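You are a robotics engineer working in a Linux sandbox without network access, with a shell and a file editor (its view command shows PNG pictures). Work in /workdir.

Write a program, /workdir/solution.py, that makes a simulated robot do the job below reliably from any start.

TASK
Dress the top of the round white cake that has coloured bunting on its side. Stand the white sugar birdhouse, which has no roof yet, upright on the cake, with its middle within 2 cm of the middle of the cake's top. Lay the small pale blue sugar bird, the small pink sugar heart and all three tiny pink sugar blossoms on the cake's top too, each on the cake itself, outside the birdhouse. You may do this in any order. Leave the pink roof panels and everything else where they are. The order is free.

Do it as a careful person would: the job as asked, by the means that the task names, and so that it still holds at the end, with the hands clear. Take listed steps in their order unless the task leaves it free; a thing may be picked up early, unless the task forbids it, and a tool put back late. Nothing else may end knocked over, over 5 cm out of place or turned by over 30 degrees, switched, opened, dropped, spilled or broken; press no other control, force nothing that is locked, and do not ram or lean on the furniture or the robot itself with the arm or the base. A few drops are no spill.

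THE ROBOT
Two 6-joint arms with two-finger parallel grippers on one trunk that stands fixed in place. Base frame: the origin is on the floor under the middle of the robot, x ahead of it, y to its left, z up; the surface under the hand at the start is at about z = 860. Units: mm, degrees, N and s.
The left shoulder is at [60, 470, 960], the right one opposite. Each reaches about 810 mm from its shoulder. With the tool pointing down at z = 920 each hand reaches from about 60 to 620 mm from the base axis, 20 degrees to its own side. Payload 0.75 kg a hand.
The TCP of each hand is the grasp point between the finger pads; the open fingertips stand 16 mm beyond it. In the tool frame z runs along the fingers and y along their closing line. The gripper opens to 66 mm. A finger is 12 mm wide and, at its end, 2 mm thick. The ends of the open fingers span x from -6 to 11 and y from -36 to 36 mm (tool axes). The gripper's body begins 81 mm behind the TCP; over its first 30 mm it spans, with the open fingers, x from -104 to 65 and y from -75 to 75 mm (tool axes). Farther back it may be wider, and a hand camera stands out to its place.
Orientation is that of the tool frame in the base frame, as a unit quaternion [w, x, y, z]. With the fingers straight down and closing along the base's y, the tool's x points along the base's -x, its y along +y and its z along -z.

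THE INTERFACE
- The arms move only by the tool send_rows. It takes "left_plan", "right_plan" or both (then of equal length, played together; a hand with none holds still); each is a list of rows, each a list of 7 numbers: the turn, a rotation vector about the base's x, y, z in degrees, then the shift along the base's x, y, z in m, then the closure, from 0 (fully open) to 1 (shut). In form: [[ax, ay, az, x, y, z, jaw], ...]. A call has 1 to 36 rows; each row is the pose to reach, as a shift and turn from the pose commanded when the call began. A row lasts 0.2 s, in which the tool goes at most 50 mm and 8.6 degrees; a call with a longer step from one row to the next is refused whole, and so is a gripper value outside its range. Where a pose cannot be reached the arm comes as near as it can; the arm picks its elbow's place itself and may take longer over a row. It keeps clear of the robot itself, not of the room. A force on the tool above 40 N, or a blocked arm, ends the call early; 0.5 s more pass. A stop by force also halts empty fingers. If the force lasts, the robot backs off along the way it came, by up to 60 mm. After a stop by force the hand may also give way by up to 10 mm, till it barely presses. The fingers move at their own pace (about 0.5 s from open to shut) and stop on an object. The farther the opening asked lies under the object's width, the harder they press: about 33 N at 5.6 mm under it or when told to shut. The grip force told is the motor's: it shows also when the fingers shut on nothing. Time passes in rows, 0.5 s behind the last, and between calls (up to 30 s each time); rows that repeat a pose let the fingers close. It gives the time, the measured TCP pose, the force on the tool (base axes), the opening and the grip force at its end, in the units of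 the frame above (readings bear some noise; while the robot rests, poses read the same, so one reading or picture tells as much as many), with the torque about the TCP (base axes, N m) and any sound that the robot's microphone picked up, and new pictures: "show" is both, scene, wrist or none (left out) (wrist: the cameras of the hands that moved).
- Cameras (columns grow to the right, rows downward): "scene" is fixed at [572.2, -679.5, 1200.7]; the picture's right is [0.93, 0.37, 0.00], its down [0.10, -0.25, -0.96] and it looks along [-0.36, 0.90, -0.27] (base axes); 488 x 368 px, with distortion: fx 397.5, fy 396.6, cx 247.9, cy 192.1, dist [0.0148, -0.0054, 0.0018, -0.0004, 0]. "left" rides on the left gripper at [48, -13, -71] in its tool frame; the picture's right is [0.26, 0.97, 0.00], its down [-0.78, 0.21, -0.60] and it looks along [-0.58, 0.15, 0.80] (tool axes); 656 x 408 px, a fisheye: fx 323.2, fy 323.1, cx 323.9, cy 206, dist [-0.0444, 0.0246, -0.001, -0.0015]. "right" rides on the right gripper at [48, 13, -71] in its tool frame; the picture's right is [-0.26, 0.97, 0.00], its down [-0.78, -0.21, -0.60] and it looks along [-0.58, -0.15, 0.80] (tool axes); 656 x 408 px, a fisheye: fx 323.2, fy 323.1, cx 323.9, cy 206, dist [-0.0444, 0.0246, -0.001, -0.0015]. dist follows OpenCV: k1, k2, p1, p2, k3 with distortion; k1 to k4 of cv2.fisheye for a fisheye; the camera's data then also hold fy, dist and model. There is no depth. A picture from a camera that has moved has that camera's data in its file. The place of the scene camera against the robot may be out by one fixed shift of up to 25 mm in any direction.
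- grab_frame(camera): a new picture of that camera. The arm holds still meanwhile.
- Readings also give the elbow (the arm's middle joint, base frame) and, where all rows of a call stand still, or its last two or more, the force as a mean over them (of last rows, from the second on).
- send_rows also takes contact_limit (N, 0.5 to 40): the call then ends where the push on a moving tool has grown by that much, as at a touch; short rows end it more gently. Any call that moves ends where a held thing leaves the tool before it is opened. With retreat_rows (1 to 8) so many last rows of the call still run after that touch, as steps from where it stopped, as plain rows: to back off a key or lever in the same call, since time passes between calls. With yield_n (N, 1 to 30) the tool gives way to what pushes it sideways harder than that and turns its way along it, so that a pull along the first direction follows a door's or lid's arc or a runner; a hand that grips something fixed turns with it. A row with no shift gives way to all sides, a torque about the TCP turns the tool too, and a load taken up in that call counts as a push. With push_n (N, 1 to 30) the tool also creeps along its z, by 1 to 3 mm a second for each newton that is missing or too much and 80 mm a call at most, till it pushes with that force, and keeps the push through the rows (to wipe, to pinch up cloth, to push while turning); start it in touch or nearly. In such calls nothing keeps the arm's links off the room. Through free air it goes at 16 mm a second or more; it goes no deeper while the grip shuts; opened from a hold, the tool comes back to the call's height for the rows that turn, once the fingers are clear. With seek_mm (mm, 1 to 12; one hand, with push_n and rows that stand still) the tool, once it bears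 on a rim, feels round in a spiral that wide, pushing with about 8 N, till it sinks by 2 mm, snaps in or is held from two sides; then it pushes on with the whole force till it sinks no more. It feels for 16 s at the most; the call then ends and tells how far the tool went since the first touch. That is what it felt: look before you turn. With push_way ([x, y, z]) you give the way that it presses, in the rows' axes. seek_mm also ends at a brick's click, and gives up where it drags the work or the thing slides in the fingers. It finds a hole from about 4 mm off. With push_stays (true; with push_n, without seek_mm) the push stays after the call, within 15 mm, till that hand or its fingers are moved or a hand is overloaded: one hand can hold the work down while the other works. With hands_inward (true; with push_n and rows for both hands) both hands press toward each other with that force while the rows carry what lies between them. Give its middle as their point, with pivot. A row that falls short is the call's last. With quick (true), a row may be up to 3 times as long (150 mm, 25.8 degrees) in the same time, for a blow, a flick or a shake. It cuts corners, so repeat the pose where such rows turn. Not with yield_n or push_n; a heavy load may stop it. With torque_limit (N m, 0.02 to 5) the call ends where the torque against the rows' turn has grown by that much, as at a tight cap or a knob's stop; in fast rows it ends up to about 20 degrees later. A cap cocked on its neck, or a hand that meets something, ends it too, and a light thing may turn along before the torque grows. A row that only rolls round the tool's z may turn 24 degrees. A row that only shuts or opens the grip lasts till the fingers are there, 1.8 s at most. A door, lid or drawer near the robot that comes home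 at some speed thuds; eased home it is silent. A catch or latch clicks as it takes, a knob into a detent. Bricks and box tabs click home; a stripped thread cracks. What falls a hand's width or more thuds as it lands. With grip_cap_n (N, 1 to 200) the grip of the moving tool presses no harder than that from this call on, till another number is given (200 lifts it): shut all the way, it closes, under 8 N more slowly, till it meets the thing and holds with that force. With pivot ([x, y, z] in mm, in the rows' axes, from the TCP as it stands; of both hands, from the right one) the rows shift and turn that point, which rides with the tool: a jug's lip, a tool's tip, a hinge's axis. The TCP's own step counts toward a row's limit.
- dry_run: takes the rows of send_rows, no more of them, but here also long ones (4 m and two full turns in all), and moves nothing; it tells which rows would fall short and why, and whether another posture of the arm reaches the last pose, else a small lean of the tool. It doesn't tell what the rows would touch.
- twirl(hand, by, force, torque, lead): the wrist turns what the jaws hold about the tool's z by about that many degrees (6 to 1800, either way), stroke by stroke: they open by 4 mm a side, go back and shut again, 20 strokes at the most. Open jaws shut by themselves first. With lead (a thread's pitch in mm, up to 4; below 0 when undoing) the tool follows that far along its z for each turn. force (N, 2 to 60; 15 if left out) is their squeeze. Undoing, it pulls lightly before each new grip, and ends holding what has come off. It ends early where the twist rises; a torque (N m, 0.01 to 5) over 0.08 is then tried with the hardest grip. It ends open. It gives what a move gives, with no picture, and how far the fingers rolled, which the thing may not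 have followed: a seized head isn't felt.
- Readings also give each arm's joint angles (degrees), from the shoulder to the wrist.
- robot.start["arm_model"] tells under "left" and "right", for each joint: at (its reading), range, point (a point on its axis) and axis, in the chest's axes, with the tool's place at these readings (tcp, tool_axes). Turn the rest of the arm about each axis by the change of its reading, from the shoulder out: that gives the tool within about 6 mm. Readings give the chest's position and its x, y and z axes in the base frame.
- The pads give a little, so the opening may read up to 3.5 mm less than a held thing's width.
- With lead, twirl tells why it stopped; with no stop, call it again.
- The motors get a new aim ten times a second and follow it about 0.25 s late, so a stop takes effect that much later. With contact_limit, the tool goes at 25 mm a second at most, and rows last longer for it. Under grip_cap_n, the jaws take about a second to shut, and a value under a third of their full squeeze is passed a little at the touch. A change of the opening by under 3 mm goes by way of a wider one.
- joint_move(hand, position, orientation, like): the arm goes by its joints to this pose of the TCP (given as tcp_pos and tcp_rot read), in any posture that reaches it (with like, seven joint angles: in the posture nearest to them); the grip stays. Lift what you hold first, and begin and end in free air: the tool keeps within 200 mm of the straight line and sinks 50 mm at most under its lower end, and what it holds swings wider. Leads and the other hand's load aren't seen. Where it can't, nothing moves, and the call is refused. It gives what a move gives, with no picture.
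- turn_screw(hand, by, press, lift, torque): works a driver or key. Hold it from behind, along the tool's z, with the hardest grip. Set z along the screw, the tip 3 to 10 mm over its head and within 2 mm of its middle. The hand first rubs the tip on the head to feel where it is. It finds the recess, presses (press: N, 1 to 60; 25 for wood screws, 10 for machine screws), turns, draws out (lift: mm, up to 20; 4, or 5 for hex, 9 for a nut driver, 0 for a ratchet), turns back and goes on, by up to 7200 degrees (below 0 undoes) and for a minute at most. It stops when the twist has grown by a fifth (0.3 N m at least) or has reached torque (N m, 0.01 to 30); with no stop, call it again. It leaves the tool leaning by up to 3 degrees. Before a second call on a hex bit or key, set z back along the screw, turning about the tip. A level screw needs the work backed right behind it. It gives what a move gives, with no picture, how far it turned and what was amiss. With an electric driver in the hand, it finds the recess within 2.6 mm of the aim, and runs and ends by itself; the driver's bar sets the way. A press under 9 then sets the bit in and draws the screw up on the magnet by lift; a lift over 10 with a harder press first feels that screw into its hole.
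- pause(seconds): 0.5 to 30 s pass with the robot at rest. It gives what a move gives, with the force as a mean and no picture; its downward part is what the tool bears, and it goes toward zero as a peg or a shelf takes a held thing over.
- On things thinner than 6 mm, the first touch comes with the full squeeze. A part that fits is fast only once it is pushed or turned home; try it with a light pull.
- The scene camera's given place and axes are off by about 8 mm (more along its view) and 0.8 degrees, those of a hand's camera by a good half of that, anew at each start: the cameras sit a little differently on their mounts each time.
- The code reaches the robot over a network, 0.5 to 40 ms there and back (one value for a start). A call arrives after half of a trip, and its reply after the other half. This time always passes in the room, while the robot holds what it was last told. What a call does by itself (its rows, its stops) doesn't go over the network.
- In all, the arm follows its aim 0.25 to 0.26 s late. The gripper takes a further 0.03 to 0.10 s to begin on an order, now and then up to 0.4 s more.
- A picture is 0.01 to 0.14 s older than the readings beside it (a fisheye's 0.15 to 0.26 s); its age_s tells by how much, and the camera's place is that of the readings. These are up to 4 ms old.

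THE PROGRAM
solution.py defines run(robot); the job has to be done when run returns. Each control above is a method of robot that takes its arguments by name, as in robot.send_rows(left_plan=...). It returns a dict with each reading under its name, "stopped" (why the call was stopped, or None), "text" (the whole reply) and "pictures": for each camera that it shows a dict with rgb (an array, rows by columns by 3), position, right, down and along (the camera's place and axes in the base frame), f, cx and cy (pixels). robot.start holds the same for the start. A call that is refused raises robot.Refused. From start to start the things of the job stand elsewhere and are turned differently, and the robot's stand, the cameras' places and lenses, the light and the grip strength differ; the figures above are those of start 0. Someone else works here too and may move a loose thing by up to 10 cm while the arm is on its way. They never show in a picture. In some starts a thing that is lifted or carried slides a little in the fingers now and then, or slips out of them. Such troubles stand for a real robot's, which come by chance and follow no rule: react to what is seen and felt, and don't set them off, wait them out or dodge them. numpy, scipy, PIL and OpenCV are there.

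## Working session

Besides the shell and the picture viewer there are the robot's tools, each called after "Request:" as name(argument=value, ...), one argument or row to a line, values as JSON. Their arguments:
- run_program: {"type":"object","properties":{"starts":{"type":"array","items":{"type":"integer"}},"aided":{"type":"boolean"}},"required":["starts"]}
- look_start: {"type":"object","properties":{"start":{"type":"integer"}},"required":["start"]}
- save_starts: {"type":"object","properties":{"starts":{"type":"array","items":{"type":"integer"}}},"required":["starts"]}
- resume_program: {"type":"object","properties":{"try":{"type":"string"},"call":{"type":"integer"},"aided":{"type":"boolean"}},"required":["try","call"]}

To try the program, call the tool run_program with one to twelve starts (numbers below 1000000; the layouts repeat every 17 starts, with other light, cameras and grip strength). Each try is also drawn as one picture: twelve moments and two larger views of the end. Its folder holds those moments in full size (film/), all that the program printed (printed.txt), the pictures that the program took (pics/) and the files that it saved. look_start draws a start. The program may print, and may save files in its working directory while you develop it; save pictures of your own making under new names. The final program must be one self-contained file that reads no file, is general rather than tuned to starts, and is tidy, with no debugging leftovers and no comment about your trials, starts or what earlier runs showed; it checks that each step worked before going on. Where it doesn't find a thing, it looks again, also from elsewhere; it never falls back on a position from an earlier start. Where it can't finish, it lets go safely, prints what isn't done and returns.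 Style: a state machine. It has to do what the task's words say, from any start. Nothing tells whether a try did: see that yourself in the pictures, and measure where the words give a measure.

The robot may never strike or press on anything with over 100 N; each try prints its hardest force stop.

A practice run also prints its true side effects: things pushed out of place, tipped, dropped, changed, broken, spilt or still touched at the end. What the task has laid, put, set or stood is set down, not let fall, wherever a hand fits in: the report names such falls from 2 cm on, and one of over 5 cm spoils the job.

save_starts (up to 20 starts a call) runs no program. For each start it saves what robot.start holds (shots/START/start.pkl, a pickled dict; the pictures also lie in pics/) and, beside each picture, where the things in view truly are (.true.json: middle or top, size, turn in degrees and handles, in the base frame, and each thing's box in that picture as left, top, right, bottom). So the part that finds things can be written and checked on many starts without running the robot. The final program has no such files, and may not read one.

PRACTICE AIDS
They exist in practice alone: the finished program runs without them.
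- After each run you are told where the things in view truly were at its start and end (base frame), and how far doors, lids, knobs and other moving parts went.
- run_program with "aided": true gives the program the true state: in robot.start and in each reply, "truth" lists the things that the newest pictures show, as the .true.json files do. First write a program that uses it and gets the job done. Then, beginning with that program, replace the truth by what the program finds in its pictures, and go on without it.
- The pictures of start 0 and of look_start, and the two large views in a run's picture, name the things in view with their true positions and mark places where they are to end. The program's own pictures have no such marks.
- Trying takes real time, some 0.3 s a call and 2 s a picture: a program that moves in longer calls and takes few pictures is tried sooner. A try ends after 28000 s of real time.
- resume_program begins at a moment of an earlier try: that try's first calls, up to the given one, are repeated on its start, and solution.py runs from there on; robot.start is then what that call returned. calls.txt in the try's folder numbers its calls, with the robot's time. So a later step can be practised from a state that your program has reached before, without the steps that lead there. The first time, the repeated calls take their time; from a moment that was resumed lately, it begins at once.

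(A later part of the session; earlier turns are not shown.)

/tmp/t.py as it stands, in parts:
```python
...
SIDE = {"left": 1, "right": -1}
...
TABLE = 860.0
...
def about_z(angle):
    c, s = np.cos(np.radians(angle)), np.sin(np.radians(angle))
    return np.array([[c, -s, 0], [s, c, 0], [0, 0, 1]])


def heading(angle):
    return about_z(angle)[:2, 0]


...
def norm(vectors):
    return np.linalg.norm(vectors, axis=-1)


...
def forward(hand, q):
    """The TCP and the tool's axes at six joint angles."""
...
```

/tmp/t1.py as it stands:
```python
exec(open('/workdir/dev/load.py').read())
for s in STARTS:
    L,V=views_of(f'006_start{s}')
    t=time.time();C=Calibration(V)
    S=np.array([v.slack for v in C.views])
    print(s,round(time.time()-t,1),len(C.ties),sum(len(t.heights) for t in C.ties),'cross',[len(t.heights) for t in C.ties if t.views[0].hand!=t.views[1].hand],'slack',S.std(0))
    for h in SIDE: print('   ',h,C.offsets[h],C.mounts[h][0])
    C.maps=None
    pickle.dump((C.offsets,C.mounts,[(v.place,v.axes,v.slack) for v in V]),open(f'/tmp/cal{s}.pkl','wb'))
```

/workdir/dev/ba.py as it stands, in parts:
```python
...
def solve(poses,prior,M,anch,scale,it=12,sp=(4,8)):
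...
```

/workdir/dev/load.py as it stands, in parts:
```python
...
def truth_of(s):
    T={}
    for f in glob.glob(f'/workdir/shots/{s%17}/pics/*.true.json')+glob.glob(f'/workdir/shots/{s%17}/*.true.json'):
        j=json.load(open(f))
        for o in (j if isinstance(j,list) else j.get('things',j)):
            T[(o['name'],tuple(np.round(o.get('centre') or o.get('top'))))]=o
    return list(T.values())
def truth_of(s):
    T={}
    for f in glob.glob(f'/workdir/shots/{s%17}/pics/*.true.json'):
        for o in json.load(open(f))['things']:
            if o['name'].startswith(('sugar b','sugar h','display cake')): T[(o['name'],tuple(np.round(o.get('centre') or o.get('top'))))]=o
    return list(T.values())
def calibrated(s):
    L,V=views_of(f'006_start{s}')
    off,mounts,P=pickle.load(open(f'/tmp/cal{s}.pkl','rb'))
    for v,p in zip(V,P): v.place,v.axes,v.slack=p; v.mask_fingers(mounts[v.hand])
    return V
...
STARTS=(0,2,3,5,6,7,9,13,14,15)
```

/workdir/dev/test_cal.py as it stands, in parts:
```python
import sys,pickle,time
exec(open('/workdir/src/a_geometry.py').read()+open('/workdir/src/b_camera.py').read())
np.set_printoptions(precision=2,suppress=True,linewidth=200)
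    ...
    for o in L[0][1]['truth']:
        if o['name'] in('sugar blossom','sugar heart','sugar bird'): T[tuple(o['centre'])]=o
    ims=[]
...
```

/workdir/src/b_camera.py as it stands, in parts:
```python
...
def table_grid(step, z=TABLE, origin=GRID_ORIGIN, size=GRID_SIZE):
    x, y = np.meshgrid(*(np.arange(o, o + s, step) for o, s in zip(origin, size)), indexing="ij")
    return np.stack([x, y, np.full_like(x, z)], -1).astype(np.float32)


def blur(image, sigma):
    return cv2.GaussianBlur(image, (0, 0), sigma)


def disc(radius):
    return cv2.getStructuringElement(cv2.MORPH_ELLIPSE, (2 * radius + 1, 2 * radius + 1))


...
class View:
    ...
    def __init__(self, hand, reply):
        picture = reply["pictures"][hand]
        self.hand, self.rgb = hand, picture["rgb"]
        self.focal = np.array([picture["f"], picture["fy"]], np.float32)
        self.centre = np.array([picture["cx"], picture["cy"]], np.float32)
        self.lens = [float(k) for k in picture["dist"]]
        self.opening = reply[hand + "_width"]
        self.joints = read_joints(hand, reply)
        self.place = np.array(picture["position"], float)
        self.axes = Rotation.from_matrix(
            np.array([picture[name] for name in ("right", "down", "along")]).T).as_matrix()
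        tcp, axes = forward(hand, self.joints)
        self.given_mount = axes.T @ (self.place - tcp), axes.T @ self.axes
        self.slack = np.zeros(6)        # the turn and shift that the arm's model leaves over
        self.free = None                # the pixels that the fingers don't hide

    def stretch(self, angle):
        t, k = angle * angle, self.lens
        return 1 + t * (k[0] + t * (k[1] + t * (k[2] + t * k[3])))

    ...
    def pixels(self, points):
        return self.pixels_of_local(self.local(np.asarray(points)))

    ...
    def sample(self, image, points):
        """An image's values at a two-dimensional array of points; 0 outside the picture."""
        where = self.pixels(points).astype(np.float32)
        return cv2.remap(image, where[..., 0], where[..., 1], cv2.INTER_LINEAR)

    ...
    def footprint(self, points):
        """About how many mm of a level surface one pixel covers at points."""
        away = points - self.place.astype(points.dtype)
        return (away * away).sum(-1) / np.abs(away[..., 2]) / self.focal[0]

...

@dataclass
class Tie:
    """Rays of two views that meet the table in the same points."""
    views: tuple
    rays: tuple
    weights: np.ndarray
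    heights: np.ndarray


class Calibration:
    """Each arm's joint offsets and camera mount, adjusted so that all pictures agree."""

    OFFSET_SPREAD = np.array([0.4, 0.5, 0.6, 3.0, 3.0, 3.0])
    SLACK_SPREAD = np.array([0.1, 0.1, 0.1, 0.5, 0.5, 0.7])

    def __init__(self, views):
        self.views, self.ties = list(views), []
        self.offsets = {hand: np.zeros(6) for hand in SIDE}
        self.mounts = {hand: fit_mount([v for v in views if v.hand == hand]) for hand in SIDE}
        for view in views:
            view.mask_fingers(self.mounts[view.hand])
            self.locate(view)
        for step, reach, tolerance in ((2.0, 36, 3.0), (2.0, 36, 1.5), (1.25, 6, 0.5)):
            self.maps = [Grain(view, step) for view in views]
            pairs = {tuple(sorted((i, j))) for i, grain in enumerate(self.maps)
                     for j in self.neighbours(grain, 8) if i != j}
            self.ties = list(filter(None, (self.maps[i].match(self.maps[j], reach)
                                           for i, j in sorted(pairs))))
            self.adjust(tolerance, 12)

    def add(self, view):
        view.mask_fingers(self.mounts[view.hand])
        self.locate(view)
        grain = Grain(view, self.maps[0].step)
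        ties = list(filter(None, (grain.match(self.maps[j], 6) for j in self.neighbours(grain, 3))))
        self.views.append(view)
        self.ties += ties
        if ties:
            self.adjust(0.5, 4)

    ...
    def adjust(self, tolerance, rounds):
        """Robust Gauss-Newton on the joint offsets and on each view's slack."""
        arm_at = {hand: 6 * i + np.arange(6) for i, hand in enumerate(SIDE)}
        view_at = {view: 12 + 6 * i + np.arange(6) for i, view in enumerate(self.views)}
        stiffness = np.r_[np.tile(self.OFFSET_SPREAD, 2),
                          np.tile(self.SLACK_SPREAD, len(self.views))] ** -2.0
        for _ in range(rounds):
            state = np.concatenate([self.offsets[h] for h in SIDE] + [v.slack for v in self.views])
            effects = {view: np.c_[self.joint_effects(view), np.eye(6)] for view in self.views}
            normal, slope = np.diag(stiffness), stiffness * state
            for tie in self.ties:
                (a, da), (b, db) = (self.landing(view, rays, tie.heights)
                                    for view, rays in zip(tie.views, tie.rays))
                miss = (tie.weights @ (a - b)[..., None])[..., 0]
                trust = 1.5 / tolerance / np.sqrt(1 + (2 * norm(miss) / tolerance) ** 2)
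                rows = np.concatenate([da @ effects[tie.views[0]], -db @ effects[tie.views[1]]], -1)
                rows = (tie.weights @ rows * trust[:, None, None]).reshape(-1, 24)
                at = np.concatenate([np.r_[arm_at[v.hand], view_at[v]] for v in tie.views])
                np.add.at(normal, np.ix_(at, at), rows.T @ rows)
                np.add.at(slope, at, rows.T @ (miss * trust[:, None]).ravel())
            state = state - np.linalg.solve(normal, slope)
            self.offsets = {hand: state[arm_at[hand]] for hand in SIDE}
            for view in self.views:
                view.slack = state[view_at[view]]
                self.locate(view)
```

View /tmp/a.png

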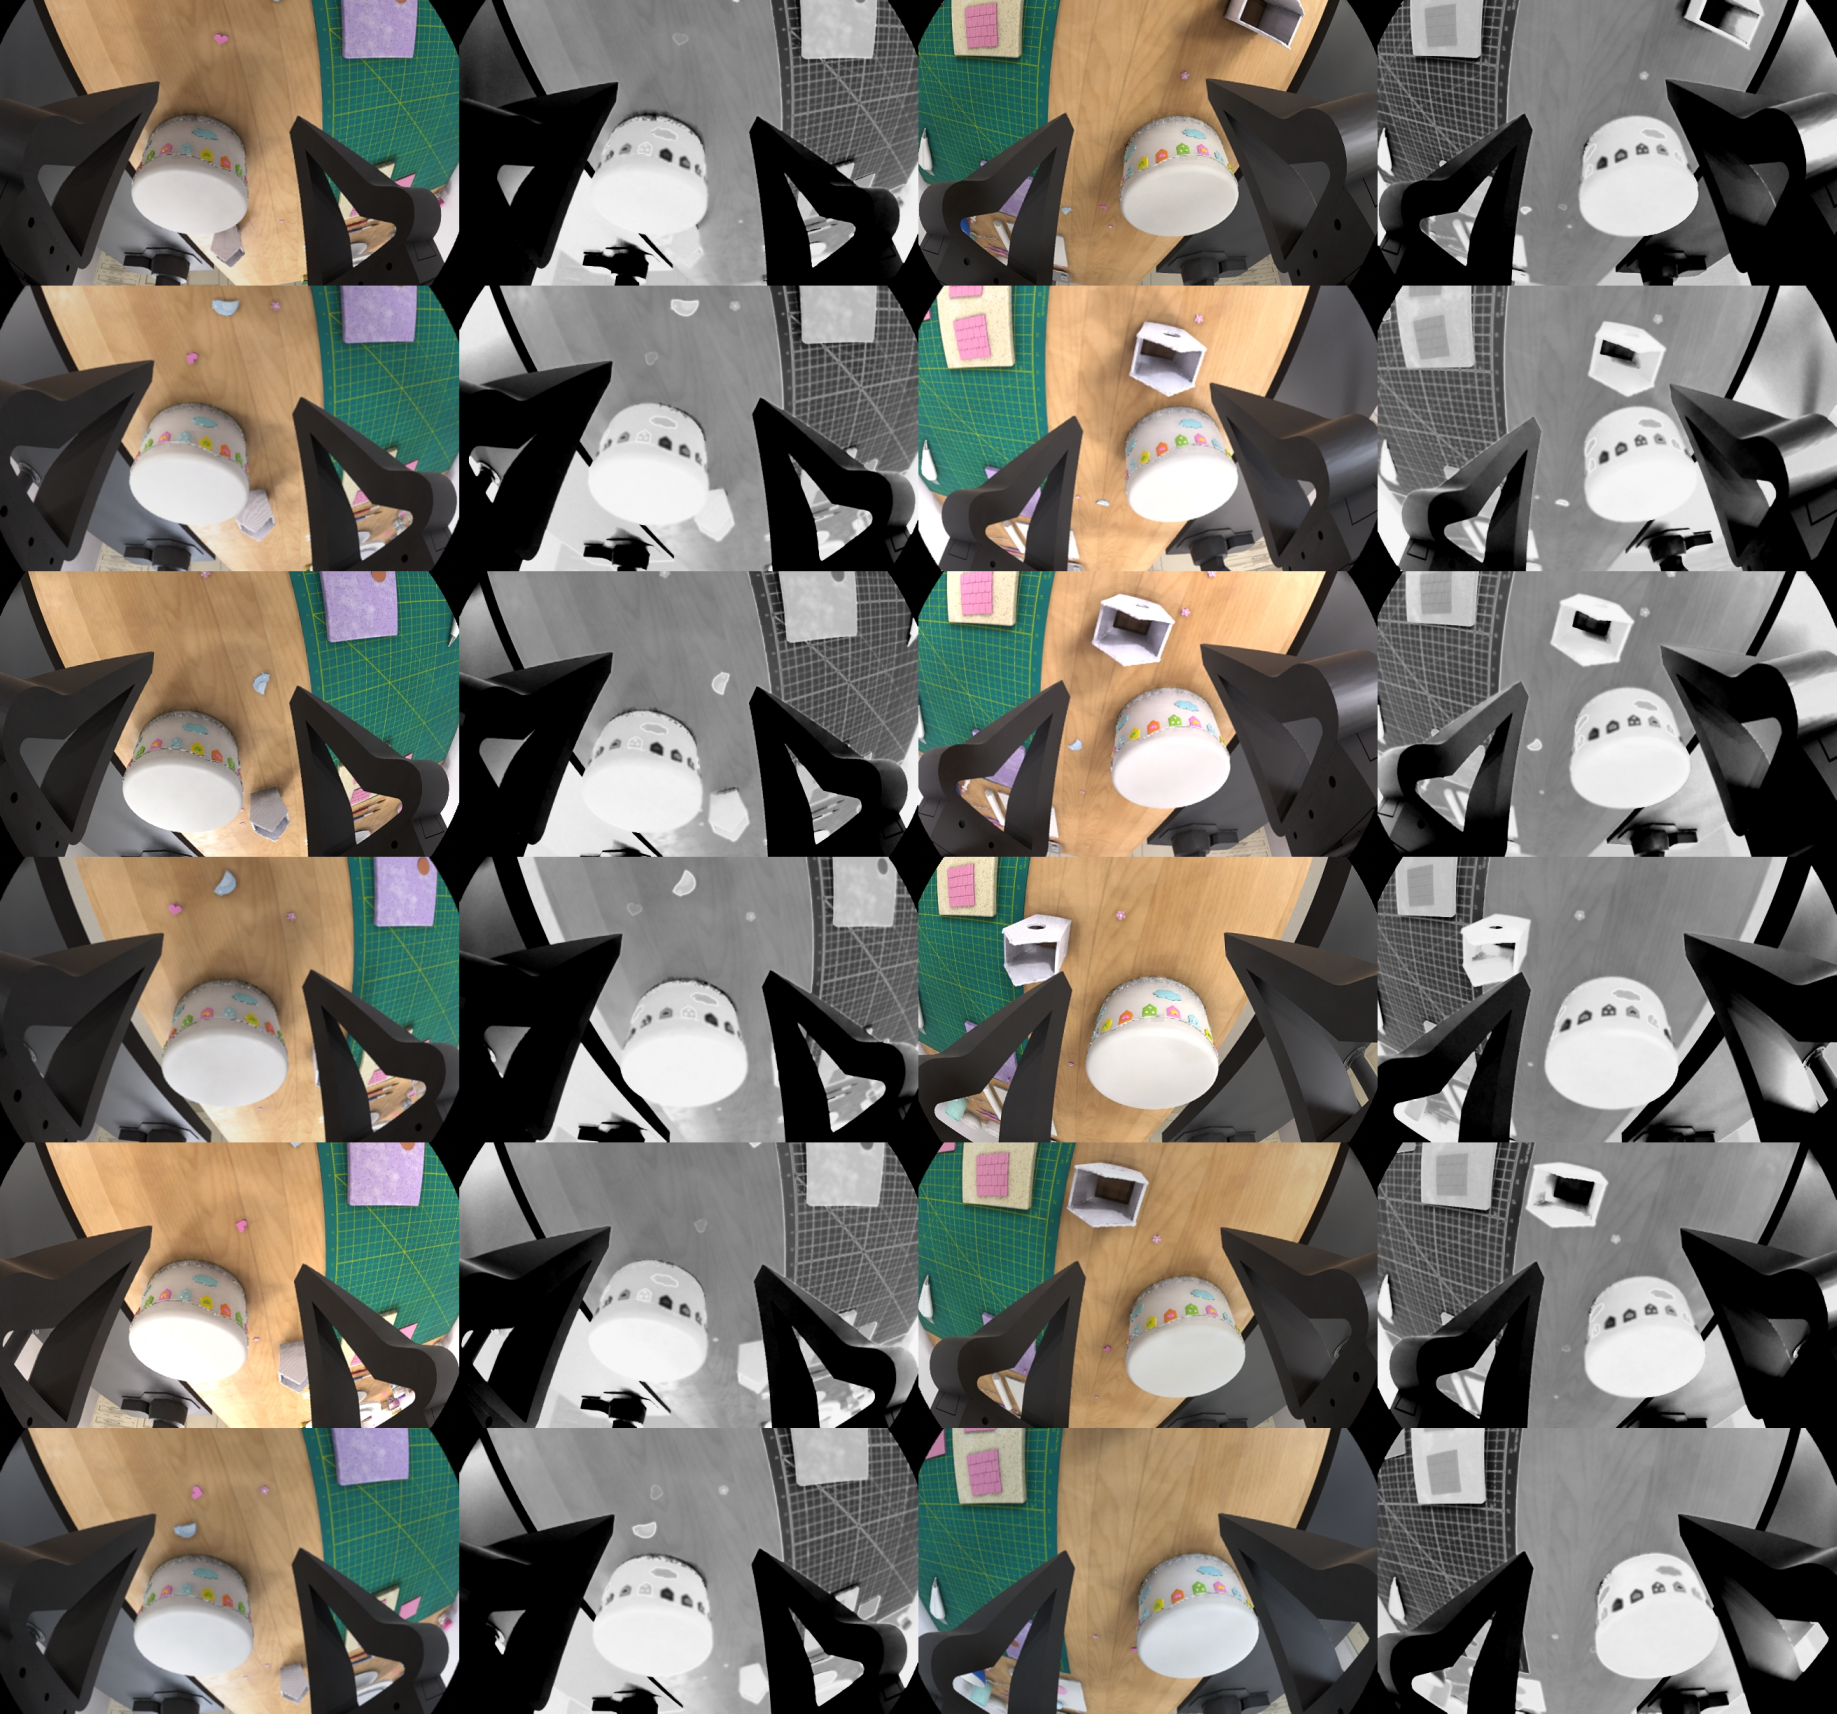

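```bash
cd /workdir; python - <<'EOF'
s=open('src/b_camera.py').read()
s=s.replace("""    OFFSET_SPREAD = np.array([0.4, 0.5, 0.6, 3.0, 3.0, 3.0])
""","""    OFFSET_SPREAD = np.array([1.5, 1.0, 1.0, 3.0, 3.0, 3.0])
    TCP_SPREAD = 4.0
""")
s=s.replace("""        stiffness = np.r_[np.tile(self.OFFSET_SPREAD, 2),
                          np.tile(self.SLACK_SPREAD, len(self.views))] ** -2.0
""","""        prior = np.diag(np.r_[np.tile(self.OFFSET_SPREAD, 2),
                              np.tile(self.SLACK_SPREAD, len(self.views))] ** -2.0)
        for hand in SIDE:
            joints = np.mean([view.joints for view in self.views if view.hand == hand], 0)
            shifts = np.array([forward(hand, joints + unit)[0] - forward(hand, joints)[0]
                               for unit in np.eye(6)]) / self.TCP_SPREAD
            prior[np.ix_(arm_at[hand], arm_at[hand])] += shifts @ shifts.T
""")
s=s.replace("normal, slope = np.diag(stiffness), stiffness * state","normal, slope = prior.copy(), prior @ state")
s=s.replace("""        self.free = None                # the pixels that the fingers don't hide
""","""        self.free = None                # the pixels that the fingers don't hide
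        smooth = blur(self.rgb.astype(np.float32), 0.7)
        brightest = smooth.max(-1)
        self.pale = smooth.min(-1) / (brightest + 8) * np.clip(brightest / 50 - 0.6, 0, 1)
""")
open('src/b_camera.py','w').write(s)
EOF
cat > src/c_things.py <<'EOF'
# ------------------------------------------------------------------ finding the things

WORK_ORIGIN = np.array([195.0, -460.0])         # where on the table the things are looked for
WORK_SIZE = np.array([440.0, 920.0])
CAKE_RADIUS, CAKE_HEIGHT = 75.0, 100.0
HOUSE_DEPTH, HOUSE_HEIGHT = 45.0, 89.0
CAKE_SHAPE = np.array([[*(radius * heading(angle)), z] for angle in range(0, 360, 8)
                       for radius, z in ((76, 2), (75, 92), (73, 98), (67, 100))])
HOUSE_SHAPE = np.array([[x, y, z] for y in (-HOUSE_DEPTH / 2, HOUSE_DEPTH / 2) for x, z in
                        ((-22, 0), (22, 0), (34, 58), (0, HOUSE_HEIGHT), (-34, 58))])


class Solid:
    """A white convex thing of known shape, placed by the middle of its foot."""

    def __init__(self, shape, place, yaw=0.0):
        self.shape, self.place, self.yaw = shape, np.array(place, float), yaw

    def corners(self):
        return self.shape @ about_z(self.yaw).T + self.place

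    def outline(self, view):
        """Points along the outline that a view has of it, and the outward direction at each."""
        rays = self.corners() - view.place
        ahead = rays.mean(0) / norm(rays.mean(0))
        across = np.linalg.svd(ahead[None])[2][1:]
        flat = rays @ across.T / np.maximum(rays @ ahead, 1)[:, None]
        loop = rays[cv2.convexHull(flat.astype(np.float32), returnPoints=False)[:, 0]]
        ends = np.roll(loop, -1, 0)
        normals = np.cross(loop, ends)
        normals *= (-np.sign(normals @ ahead) / norm(normals))[:, None]
        marks = np.r_[0, np.cumsum(norm(ends - loop))]
        way = np.interp(np.arange(1, marks[-1], 3), marks, np.arange(len(marks)))
        edge, share = way.astype(int), way[:, None] % 1
        return view.place + loop[edge] + share * (ends - loop)[edge], normals[edge]

    def cover(self, view, margin):
        """A mask of the pixels that it takes up in a view, with a margin in mm."""
        points, outward = self.outline(view)
        mask = np.zeros_like(view.free)
        return cv2.fillPoly(mask, [np.round(view.pixels(points + margin * outward)).astype(np.int32)], 1)

    def edges(self, view, usable, reach):
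        """For each outline point in sight: how far outside it white ends, and how clearly."""
        points, outward = self.outline(view)
        steps = np.linspace(-reach - 2, reach + 2, int(4 * reach) + 9)
        probes = points[:, None] + steps[:, None] * outward[:, None]
        seen = view.sample(usable, probes).min(1) > 0.99
        pale = view.sample(view.pale, probes)
        drops = sum(pale[:, i:i - 8 or None] * np.sign(4 - i) for i in range(9)) / 4
        best = drops.argmax(1)
        return points[seen], outward[seen], steps[4:-4][best][seen], drops.max(1)[seen]

    def fit(self, views, others=(), reaches=(14, 8, 4, 3)):
        """Shift and turn it onto its outline in the views.

        Returns the count of outline points that are in sight and the share that is borne out.
        """
        usable = [view.free * np.prod([1 - o.cover(view, 2) for o in others], 0).astype(np.float32)
                  for view in views]
        for reach in reaches:
            points, outward, misses, drops = map(np.concatenate, zip(
                *(self.edges(view, mask, reach) for view, mask in zip(views, usable))))
            rows = np.c_[outward[:, :2], np.radians(np.cross(points - self.place, outward)[:, 2])]
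            change = np.zeros(3)
            for _ in range(4):
                weights = np.clip(drops / 0.15, 0, 1) ** 2 / (1 + (3 * (misses - rows @ change) / reach) ** 2)
                change = np.linalg.solve(rows.T * weights @ rows + 0.3 * np.eye(3), rows.T * weights @ misses)
            self.place, self.yaw = self.place + np.r_[change[:2], 0], self.yaw + change[2]
        good = (drops > 0.07) & (abs(misses - rows @ change) < 1.8)
        return len(good), good.sum() / max(len(good), 1)


def find_solids(shape, views, others=(), yaws=(0,)):
    """Fits of a shape to the white spots on the table that are about its size, the best first."""
    step, (width, _, height) = 4.0, np.ptp(shape, axis=0)
    white, seen = 0, 0
    for view in views:
        usable = view.free * np.prod([1 - o.cover(view, 2) for o in others], 0).astype(np.float32)
        both = cv2.merge([np.clip((view.pale - 0.6) / 0.15, 0, 1) * usable, usable])
        for share in (0.15, 0.45, 0.75):
            layer = view.sample(both, table_grid(step, TABLE + share * height, WORK_ORIGIN, WORK_SIZE))
            white, seen = white + layer[..., 0], seen + layer[..., 1]
    filled = (white / (seen + 0.5)) ** 2
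    response = blur(filled, width / 6 / step) - blur(filled, width / 1.5 / step)
    fits = []
    for _ in range(4):
        cell = np.unravel_index(response.argmax(), response.shape)
        cv2.circle(response, (int(cell[1]), int(cell[0])), int(width / 2 / step), -1, -1)
        for yaw in yaws:
            solid = Solid(shape, np.r_[WORK_ORIGIN + step * np.array(cell), TABLE], yaw)
            fits.append((*solid.fit(views, others), solid))
    fits.sort(key=lambda fit: -fit[1] * fit[0] / (fit[0] + 30))
    return fits

EOF
python /tmp/t1.py | grep -v slack | head -30
cat > /tmp/t3.py <<'EOF'
exec(open('/workdir/dev/load.py').read())
for s in STARTS:
    V=calibrated(s);T={o['name']:o for o in truth_of(s)}
    t=time.time()
    F=find_solids(CAKE_SHAPE,V);t1=time.time()-t
    cake=F[0][2]
    H=find_solids(HOUSE_SHAPE,V,[cake],(0,60,120));t2=time.time()-t
    print(s,'t %.1f %.1f'%(t1,t2),'cake',[(n,round(float(q),2)) for n,q,_ in F[:3]],cake.place[:2]-T['display cake']['centre'][:2])
    print('     house',[(n,round(float(q),2),int(o.yaw)) for n,q,o in H[:5]],H[0][2].place[:2]-T['sugar birdhouse']['centre'][:2],round(H[0][2].yaw,1))
    for h in SIDE:
        c=Solid(CAKE_SHAPE,cake.place);r=c.fit([v for v in V if v.hand==h]);print('     ',h,r[0],round(r[1],2),c.place[:2]-T['display cake']['centre'][:2],end='')
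    print()
    pickle.dump((cake.place,H[0][2].place,H[0][2].yaw),open(f'/tmp/sol{s}.pkl','wb'))
EOF
python /tmp/t3.py
```

```text
    left [ 0.97 -0.18  0.17 -2.72 -1.24  0.77] [ 49.29 -13.09 -76.18]
    right [-0.84 -0.3   0.29  2.02 -1.15 -0.38] [ 46.25  15.97 -75.  ]
    left [-0.3   0.07 -0.19  1.63 -0.64  1.8 ] [ 50.54  -8.99 -80.51]
    right [ 1.67  0.03  0.16 -3.42 -3.11 -2.22] [ 47.55  15.67 -70.46]
    left [ 0.83 -0.27 -0.   -2.23 -1.63  2.27] [ 51.23 -10.88 -72.92]
    right [ 0.13 -0.57  0.64 -0.23 -2.67  1.72] [ 52.06  14.39 -80.99]
    left [ 0.15 -0.39  0.34 -1.36 -0.49  1.48] [ 44.56 -11.75 -71.5 ]
    right [-2.11 -0.52  0.41  4.49  2.18  2.25] [ 55.58  16.6  -74.43]
    left [-2.36  0.23 -0.27  6.16 -1.08 -0.78] [ 47.37 -10.46 -73.11]
    right [-0.71 -0.25  0.15  2.13 -0.89 -2.31] [ 44.06  17.39 -77.1 ]
    left [-0.57 -0.23  0.48 -0.24 -1.62 -0.45] [ 48.39 -17.26 -70.96]
    right [-1.91 -0.32  0.26  3.12  2.26 -1.95] [ 47.48  10.04 -74.27]
    left [-0.84  0.12  0.06  1.93  1.13 -1.47] [ 43.93 -15.92 -70.87]
    right [ 1.15 -0.03  0.34 -2.64 -1.23  1.01] [ 41.46  11.37 -62.71]
    left [ 0.99 -0.11 -0.28 -2.83  0.35  0.18] [ 46.4  -12.48 -66.61]
    right [ 1.02 -0.24  0.4  -3.1  -0.63 -1.  ] [ 49.56  10.49 -72.58]
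    left [ 0.2  -0.36  0.35 -2.76 -2.5  -3.82] [ 46.82 -12.37 -66.21]
    right [-1.46 -0.64  0.84  2.05  0.17 -1.88] [ 43.26  11.59 -67.25]
    left [-0.28  0.2  -0.47  0.7  -0.75  2.99] [ 49.08 -13.17 -71.27]
    right [ 0.47  0.05 -0.02 -1.44 -0.84  5.06] [ 46.45  13.03 -66.01]
0 t 0.6 1.8 cake [(1183, 0.78), (967, 0.23), (888, 0.06)] [ 5.06 -0.99]
     house [(529, 0.82, 0), (156, 0.33, 94), (124, 0.34, 0), (125, 0.3, 0), (156, 0.26, 98)] [ 4.  -0.4] -0.1
      left 610 0.75 [ 5.   -0.24]      right 566 0.84 [ 5.04 -1.67]
2 t 0.6 1.7 cake [(1261, 0.59), (1006, 0.08), (1421, 0.07)] [6.71 1.89]
     house [(664, 0.72, 0), (641, 0.37, 70), (661, 0.33, 102), (166, 0.19, 0), (199, 0.18, 84)] [6.1  1.92] 0.5
      left 625 0.71 [6.31 3.24]      right 640 0.73 [ 6.31 -1.01]
3 t 0.6 2.0 cake [(1162, 0.64), (1275, 0.1), (921, 0.04)] [ 7.04 -1.47]
     house [(486, 0.93, 0), (495, 0.38, 102), (467, 0.32, 80), (114, 0.32, -1), (122, 0.25, 101)] [ 6.14 -1.  ] 0.6
      left 624 0.68 [ 6.83 -0.43]      right 541 0.71 [ 6.76 -2.43]
5 t 0.6 1.7 cake [(1117, 0.76), (414, 0.08), (807, 0.05)] [-2.43 -0.95]
     house [(584, 0.89, -1), (584, 0.89, -1), (590, 0.39, 70), (600, 0.39, 109), (586, 0.38, 70)] [-5.08 -0.87] -1.0
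      left 586 0.76 [-2.57  0.04]      right 531 0.83 [-2.69 -1.85]
6 t 0.6 1.7 cake [(1169, 0.67), (183, 0.09), (1064, 0.08)] [4.06 1.76]
     house [(607, 0.89, 0), (607, 0.89, 0), (617, 0.35, 65), (591, 0.3, 113), (587, 0.29, 117)] [2.3  0.99] -0.4
      left 622 0.71 [3.68 3.06]      right 550 0.81 [3.89 0.15]
7 t 0.7 1.8 cake [(1130, 0.78), (981, 0.11), (1146, 0.05)] [-0.19 -2.53]
     house [(623, 0.83, 0), (623, 0.82, 0), (618, 0.41, 64), (624, 0.28, 115), (608, 0.27, 54)] [-3.74 -3.62] -0.8
      left 531 0.82 [-0.48 -1.39]      right 597 0.83 [-0.39 -3.6 ]
9 t 0.6 1.9 cake [(1212, 0.44), (1001, 0.07), (294, 0.06)] [-0.59 -0.9 ]
     house [(529, 0.6, -1), (531, 0.57, 0), (552, 0.38, 93), (549, 0.34, 80), (591, 0.24, 125)] [0.33 0.08] -1.5
      left 591 0.77 [-5.25  1.66]      right 622 0.79 [ 1.47 -1.91]
13 t 0.7 1.9 cake [(1275, 0.72), (968, 0.09), (1267, 0.06)] [ 1.54 -2.72]
     house [(648, 0.77, 0), (628, 0.4, 71), (158, 0.34, 0), (641, 0.28, 114), (161, 0.29, 0)] [ 0.75 -2.5 ] 0.3
      left 636 0.76 [ 1.22 -1.55]      right 641 0.81 [ 1.29 -4.08]
14 t 0.6 1.8 cake [(1121, 0.82), (1028, 0.22), (1200, 0.06)] [ 2.62 -4.03]
     house [(535, 0.85, 0), (536, 0.84, 0), (570, 0.39, 69), (548, 0.33, 58), (575, 0.27, 121)] [-0.81 -4.95] -0.4
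      left 527 0.79 [ 2.53 -3.35]      right 591 0.88 [ 2.49 -4.62]
15 t 0.6 1.7 cake [(1166, 0.69), (1026, 0.09), (911, 0.06)] [ 4.77 -1.09]
     house [(601, 0.81, 0), (612, 0.42, 90), (601, 0.33, 70), (110, 0.36, 0), (145, 0.26, 83)] [ 2.59 -1.29] 0.1
      left 636 0.75 [4.17 0.18]      right 526 0.77 [ 4.55 -2.51]
```

```bash
cd /workdir; cat > /tmp/t4.py <<'EOF'
exec(open('/workdir/dev/load.py').read())
D=[]
for s in STARTS:
    if s==9: continue
    V=calibrated(s);c,h,y=pickle.load(open(f'/tmp/sol{s}.pkl','rb'))
    D.append((V,c,h,y))
def cshape(p): return np.array([[*(r*heading(a)),z] for a in range(0,360,8) for r,z in [(p[0],2)]+[(p[1]-p[2]+p[2]*np.cos(t),100-p[2]+p[2]*np.sin(t)) for t in np.radians([0,30,60,90])]])
def hshape(p): return np.array([[x,y,z] for y in(-p[0],p[0]) for x,z in((-p[1],0),(p[1],0),(p[2],p[3]),(0,p[4]),(-p[2],p[3]))])
def cost(shape,kind):
    M=[]
    for V,c,h,y in D:
        o=Solid(shape,c if kind==0 else h,0 if kind==0 else y)
        others=[Solid(CAKE_SHAPE,c)] if kind else [Solid(HOUSE_SHAPE,h,y)]
        o.fit(V,others,(3,3))
        for v in V:
            us=v.free*(1-others[0].cover(v,2)).astype(np.float32)
            p,n,m,d=o.edges(v,us,4)
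            k=d>0.1
            M.append(np.c_[(p[k]-o.place)@about_z(o.yaw),n[k]@about_z(o.yaw),m[k]])
    return np.vstack(M)
M=cost(CAKE_SHAPE,0)
for lo,hi in((0,5),(5,30),(30,60),(60,90),(90,95),(95,99),(99,101)):
    k=(M[:,2]>=lo)&(M[:,2]<hi)
    for nlo,nhi in((-1,-.3),(-.3,.3),(.3,.6),(.6,.8),(.8,1)):
        kk=k&(M[:,5]>nlo)&(M[:,5]<=nhi)
        if kk.sum()>20: print('z',lo,hi,'nz',nlo,nhi,kk.sum(),np.percentile(M[kk,6],[25,50,75]))
p=np.array([22.5,22,34,58,89.])
for it in range(4):
    M=cost(hshape(p),1)
    x,y,z=M[:,:3].T;n=M[:,3:6]
    low=z<=p[3]
    t=np.where(low,z/p[3],(p[4]-z)/(p[4]-p[3]))
    wid=np.where(low,p[1]+(p[2]-p[1])*t,p[2]*t)+1e-6
    J=np.c_[n[:,1]*y/p[0], n[:,0]*x/wid*low*(1-t), n[:,0]*x/wid*t, n[:,2]*t, n[:,2]*(~low)*(1-t)]
    d=least_squares(lambda d:J@d-M[:,6],np.zeros(5),loss='cauchy',f_scale=0.7).x
    p=p+d;print(p,np.percentile(M[:,6],[10,25,50,75,90]))
EOF
python /tmp/t4.py
```

```text
z 0 5 nz -1 -0.3 2055 [0. 1. 1.]
z 0 5 nz -0.3 0.3 1146 [0.  0.5 1.5]
z 5 30 nz -0.3 0.3 795 [0. 1. 2.]
z 30 60 nz -0.3 0.3 888 [-0.5  0.5  2. ]
z 60 90 nz -0.3 0.3 814 [0.5 1.5 2.5]
z 90 95 nz -0.3 0.3 947 [1.  1.5 2. ]
z 90 95 nz 0.3 0.6 111 [0.5 1.  1.5]
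z 95 99 nz 0.3 0.6 1052 [0.  0.5 0.5]
z 95 99 nz 0.6 0.8 602 [0. 0. 2.]
z 95 99 nz 0.8 1 878 [0.5 0.5 1.5]
[22.45 23.79 33.54 59.92 91.82] [-0.5  0.   0.5  1.5  2. ]
[22.44 23.9  33.37 60.19 91.81] [-0.5 -0.5  0.   0.5  1. ]
[22.45 23.91 33.35 60.2  91.77] [-0.5 -0.5  0.   0.5  1. ]
[22.45 23.91 33.35 60.2  91.77] [-0.5 -0.5  0.   0.5  1. ]
```

```bash
cd /workdir; python - <<'EOF'
s=open('src/c_things.py').read()
s=s.replace("CAKE_RADIUS, CAKE_HEIGHT = 75.0, 100.0","CAKE_RADIUS, CAKE_HEIGHT = 76.0, 100.0")
s=s.replace("((76, 2), (75, 92), (73, 98), (67, 100))","((77, 2), (76, 93), (73.5, 98), (68, 100))")
s=s.replace("HOUSE_DEPTH, HOUSE_HEIGHT = 45.0, 89.0","HOUSE_DEPTH, HOUSE_HEIGHT = 45.0, 91.0")
s=s.replace("((-22, 0), (22, 0), (34, 58), (0, HOUSE_HEIGHT), (-34, 58))","((-24, 0), (24, 0), (33.5, 60), (0, HOUSE_HEIGHT), (-33.5, 60))")
s=s.replace("""        usable = [view.free * np.prod([1 - o.cover(view, 2) for o in others], 0).astype(np.float32)
                  for view in views]
""","""        usable = [unhidden(view, others) for view in views]
""")
s=s.replace("usable = view.free * np.prod([1 - o.cover(view, 2) for o in others], 0).astype(np.float32)","usable = unhidden(view, others)")
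s=s.replace("def find_solids(",'''def unhidden(view, solids):
    """The pixels of a view that show neither the fingers nor any of the solids."""
    return np.min([view.free] + [1 - solid.cover(view, 2) for solid in solids], 0)


def find_solids(''')
s+='''
@dataclass
class Spot:
    centre: np.ndarray
    hull: np.ndarray
    area: float
    colour: np.ndarray
    coarseness: float
    whole: bool
    peak: float


def spots(view, usable, z, step=0.8):
    grid = table_grid(step, z, WORK_ORIGIN, WORK_SIZE)
    rgb = view.sample(blur(view.rgb.astype(np.float32), 0.6) + 10, grid) + 1e-3
    seen = (view.sample(usable, grid) > 0.99) & (view.footprint(grid) < 3.2)
    tints = rgb[..., ::2] / rgb[..., 1:2]
    strength = tints[..., 1] * np.clip((tints[..., 0] - 0.3) / 0.45, 0, 1) * np.clip(rgb[..., 1] / 60, 0, 1)
    wood = np.median(strength[seen & (tints[..., 0] > 1.1)])
    strength = np.where(seen, np.maximum(strength, wood - 0.05), wood)
    ground = cv2.medianBlur((np.clip(strength, 0, 2) * 127).astype(np.uint8), 2 * int(25 / step) + 1) / 127
    strength = strength - ground
    count, labels, boxes, _ = cv2.connectedComponentsWithStats((strength > 0.1).astype(np.uint8))
    out = []
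    for label in range(1, count):
        col, row, width, height, size = boxes[label]
        if not 20 < size * step ** 2 < 1200:
            continue
        box = np.s_[max(row - 3, 0):row + height + 3, max(col - 3, 0):col + width + 3]
        blob = labels[box] == label
        peak = np.percentile(strength[box][blob], 80)
        blob &= strength[box] > 0.5 * peak
        core = blob & (strength[box] >= peak * 0.85)
        points = grid[box][blob]
        whole = seen[box][cv2.dilate(blob.astype(np.uint8), disc(2)) > 0].all()
        out.append(Spot(points.mean(0), cv2.convexHull(points[:, :2].copy())[:, 0], len(points) * step ** 2,
                        np.log(np.median(tints[box][core], 0)), view.footprint(points.mean(0)), whole, peak))
    return out
'''
open('src/c_things.py','w').write(s)
EOF
cat > /tmp/t5.py <<'EOF'
exec(open('/workdir/dev/load.py').read())
R=[]
for s in STARTS:
    V=calibrated(s);c,h,y=pickle.load(open(f'/tmp/sol{s}.pkl','rb'))
    T=[o for o in truth_of(s) if o['name'] in('sugar bird','sugar heart','sugar blossom')]
    cake=Solid(CAKE_SHAPE,c);house=Solid(HOUSE_SHAPE,h,y)
    t=time.time()
    wb={}
    for hand in SIDE:
        px=np.vstack([v.sample(v.rgb,g)[v.sample(v.free,g)>.99] for v in V if v.hand==hand for g in [table_grid(4,960,c[:2]-45,[90,90])]]).astype(float)+10
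        wb[hand]=np.median(np.log(px[:,::2]/px[:,1:2]),0);print(s,hand,wb[hand],np.median(px,0)-10,end=' ')
    for i,v in enumerate(V):
        for p in spots(v,unhidden(v,[cake,house]),863):
            d=[norm(p.centre[:2]-o['centre'][:2]) for o in T];k=np.argmin(d)
            R.append((s,i,T[k]['name'][6:] if d[k]<14 else '?',p,wb[v.hand]))
    print(round(time.time()-t,1))
pickle.dump([(s,i,n,p.__dict__,w) for s,i,n,p,w in R],open('/tmp/spots.pkl','wb'))
import matplotlib;matplotlib.use('Agg');import matplotlib.pyplot as plt
f,a=plt.subplots(2,2,figsize=(16,13));a=a.ravel()
for n,col in(('?','k'),('bird','b'),('heart','r'),('blossom','g')):
    Q=[(p,w) for s,i,m,p,w in R if m==n and p.whole]
    C=np.array([p.colour-w for p,w in Q]);A=np.array([p.area for p,w in Q]);F=np.array([p.coarseness for p,w in Q]);P=np.array([p.peak for p,w in Q])
    a[0].scatter(C[:,0],C[:,1],c=col,s=25/F**2);a[1].scatter(C[:,0],A,c=col,s=25/F**2);a[2].scatter(F,A,c=col,s=8);a[3].scatter(F,C[:,1],c=col,s=8)
a[1].set_ylim(0,600);a[2].set_ylim(0,600);a[0].set_xlim(-.4,.7)
for x in a:x.grid()
plt.tight_layout();plt.savefig('/tmp/a.png',dpi=90)
EOF
python /tmp/t5.py
```

```text
0 left [ 0.02 -0.01] [226. 221. 219.] 0 right [ 0.02 -0.03] [225. 220. 213.] 1.9
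2 left [-0.01  0.01] [227. 231. 234.] 2 right [ 0.05 -0.02] [200. 190. 186.] 1.7
3 left [ 0.03 -0.06] [217. 210. 197.] 3 right [ 0.01 -0.05] [206. 202. 192.] 1.7
5 left [0.01 0.  ] [194. 191. 191.] 5 right [ 0.03 -0.01] [253.5 246.  244. ] 1.8
6 left [ 0.01 -0.01] [231. 229. 226.] 6 right [0.03 0.  ] [254. 245. 245.] 1.7
7 left [0.   0.02] [233. 232. 236.] 7 right [0.02 0.  ] [220. 216. 216.] 1.8
9 left [0.01 0.  ] [212. 210. 211.] 9 right [ 0.02 -0.02] [232. 227. 222.] 1.7
13 left [ 0.03 -0.03] [248. 240. 233.] 13 right [ 0.   -0.02] [212. 212. 208.] 1.7
14 left [ 0.06 -0.06] [230. 216. 202.] 14 right [ 0.06 -0.05] [220. 206. 195.] 1.9
15 left [-0.01  0.01] [222. 224. 227.] 15 right [-0.03  0.02] [208. 214. 218.] 1.8Traceback (most recent call last):
  File "/tmp/t5.py", line 18, in <module>
    import matplotlib;matplotlib.use('Agg');import matplotlib.pyplot as plt
    ^^^^^^^^^^^^^^^^^
ModuleNotFoundError: No module named 'matplotlib'
```

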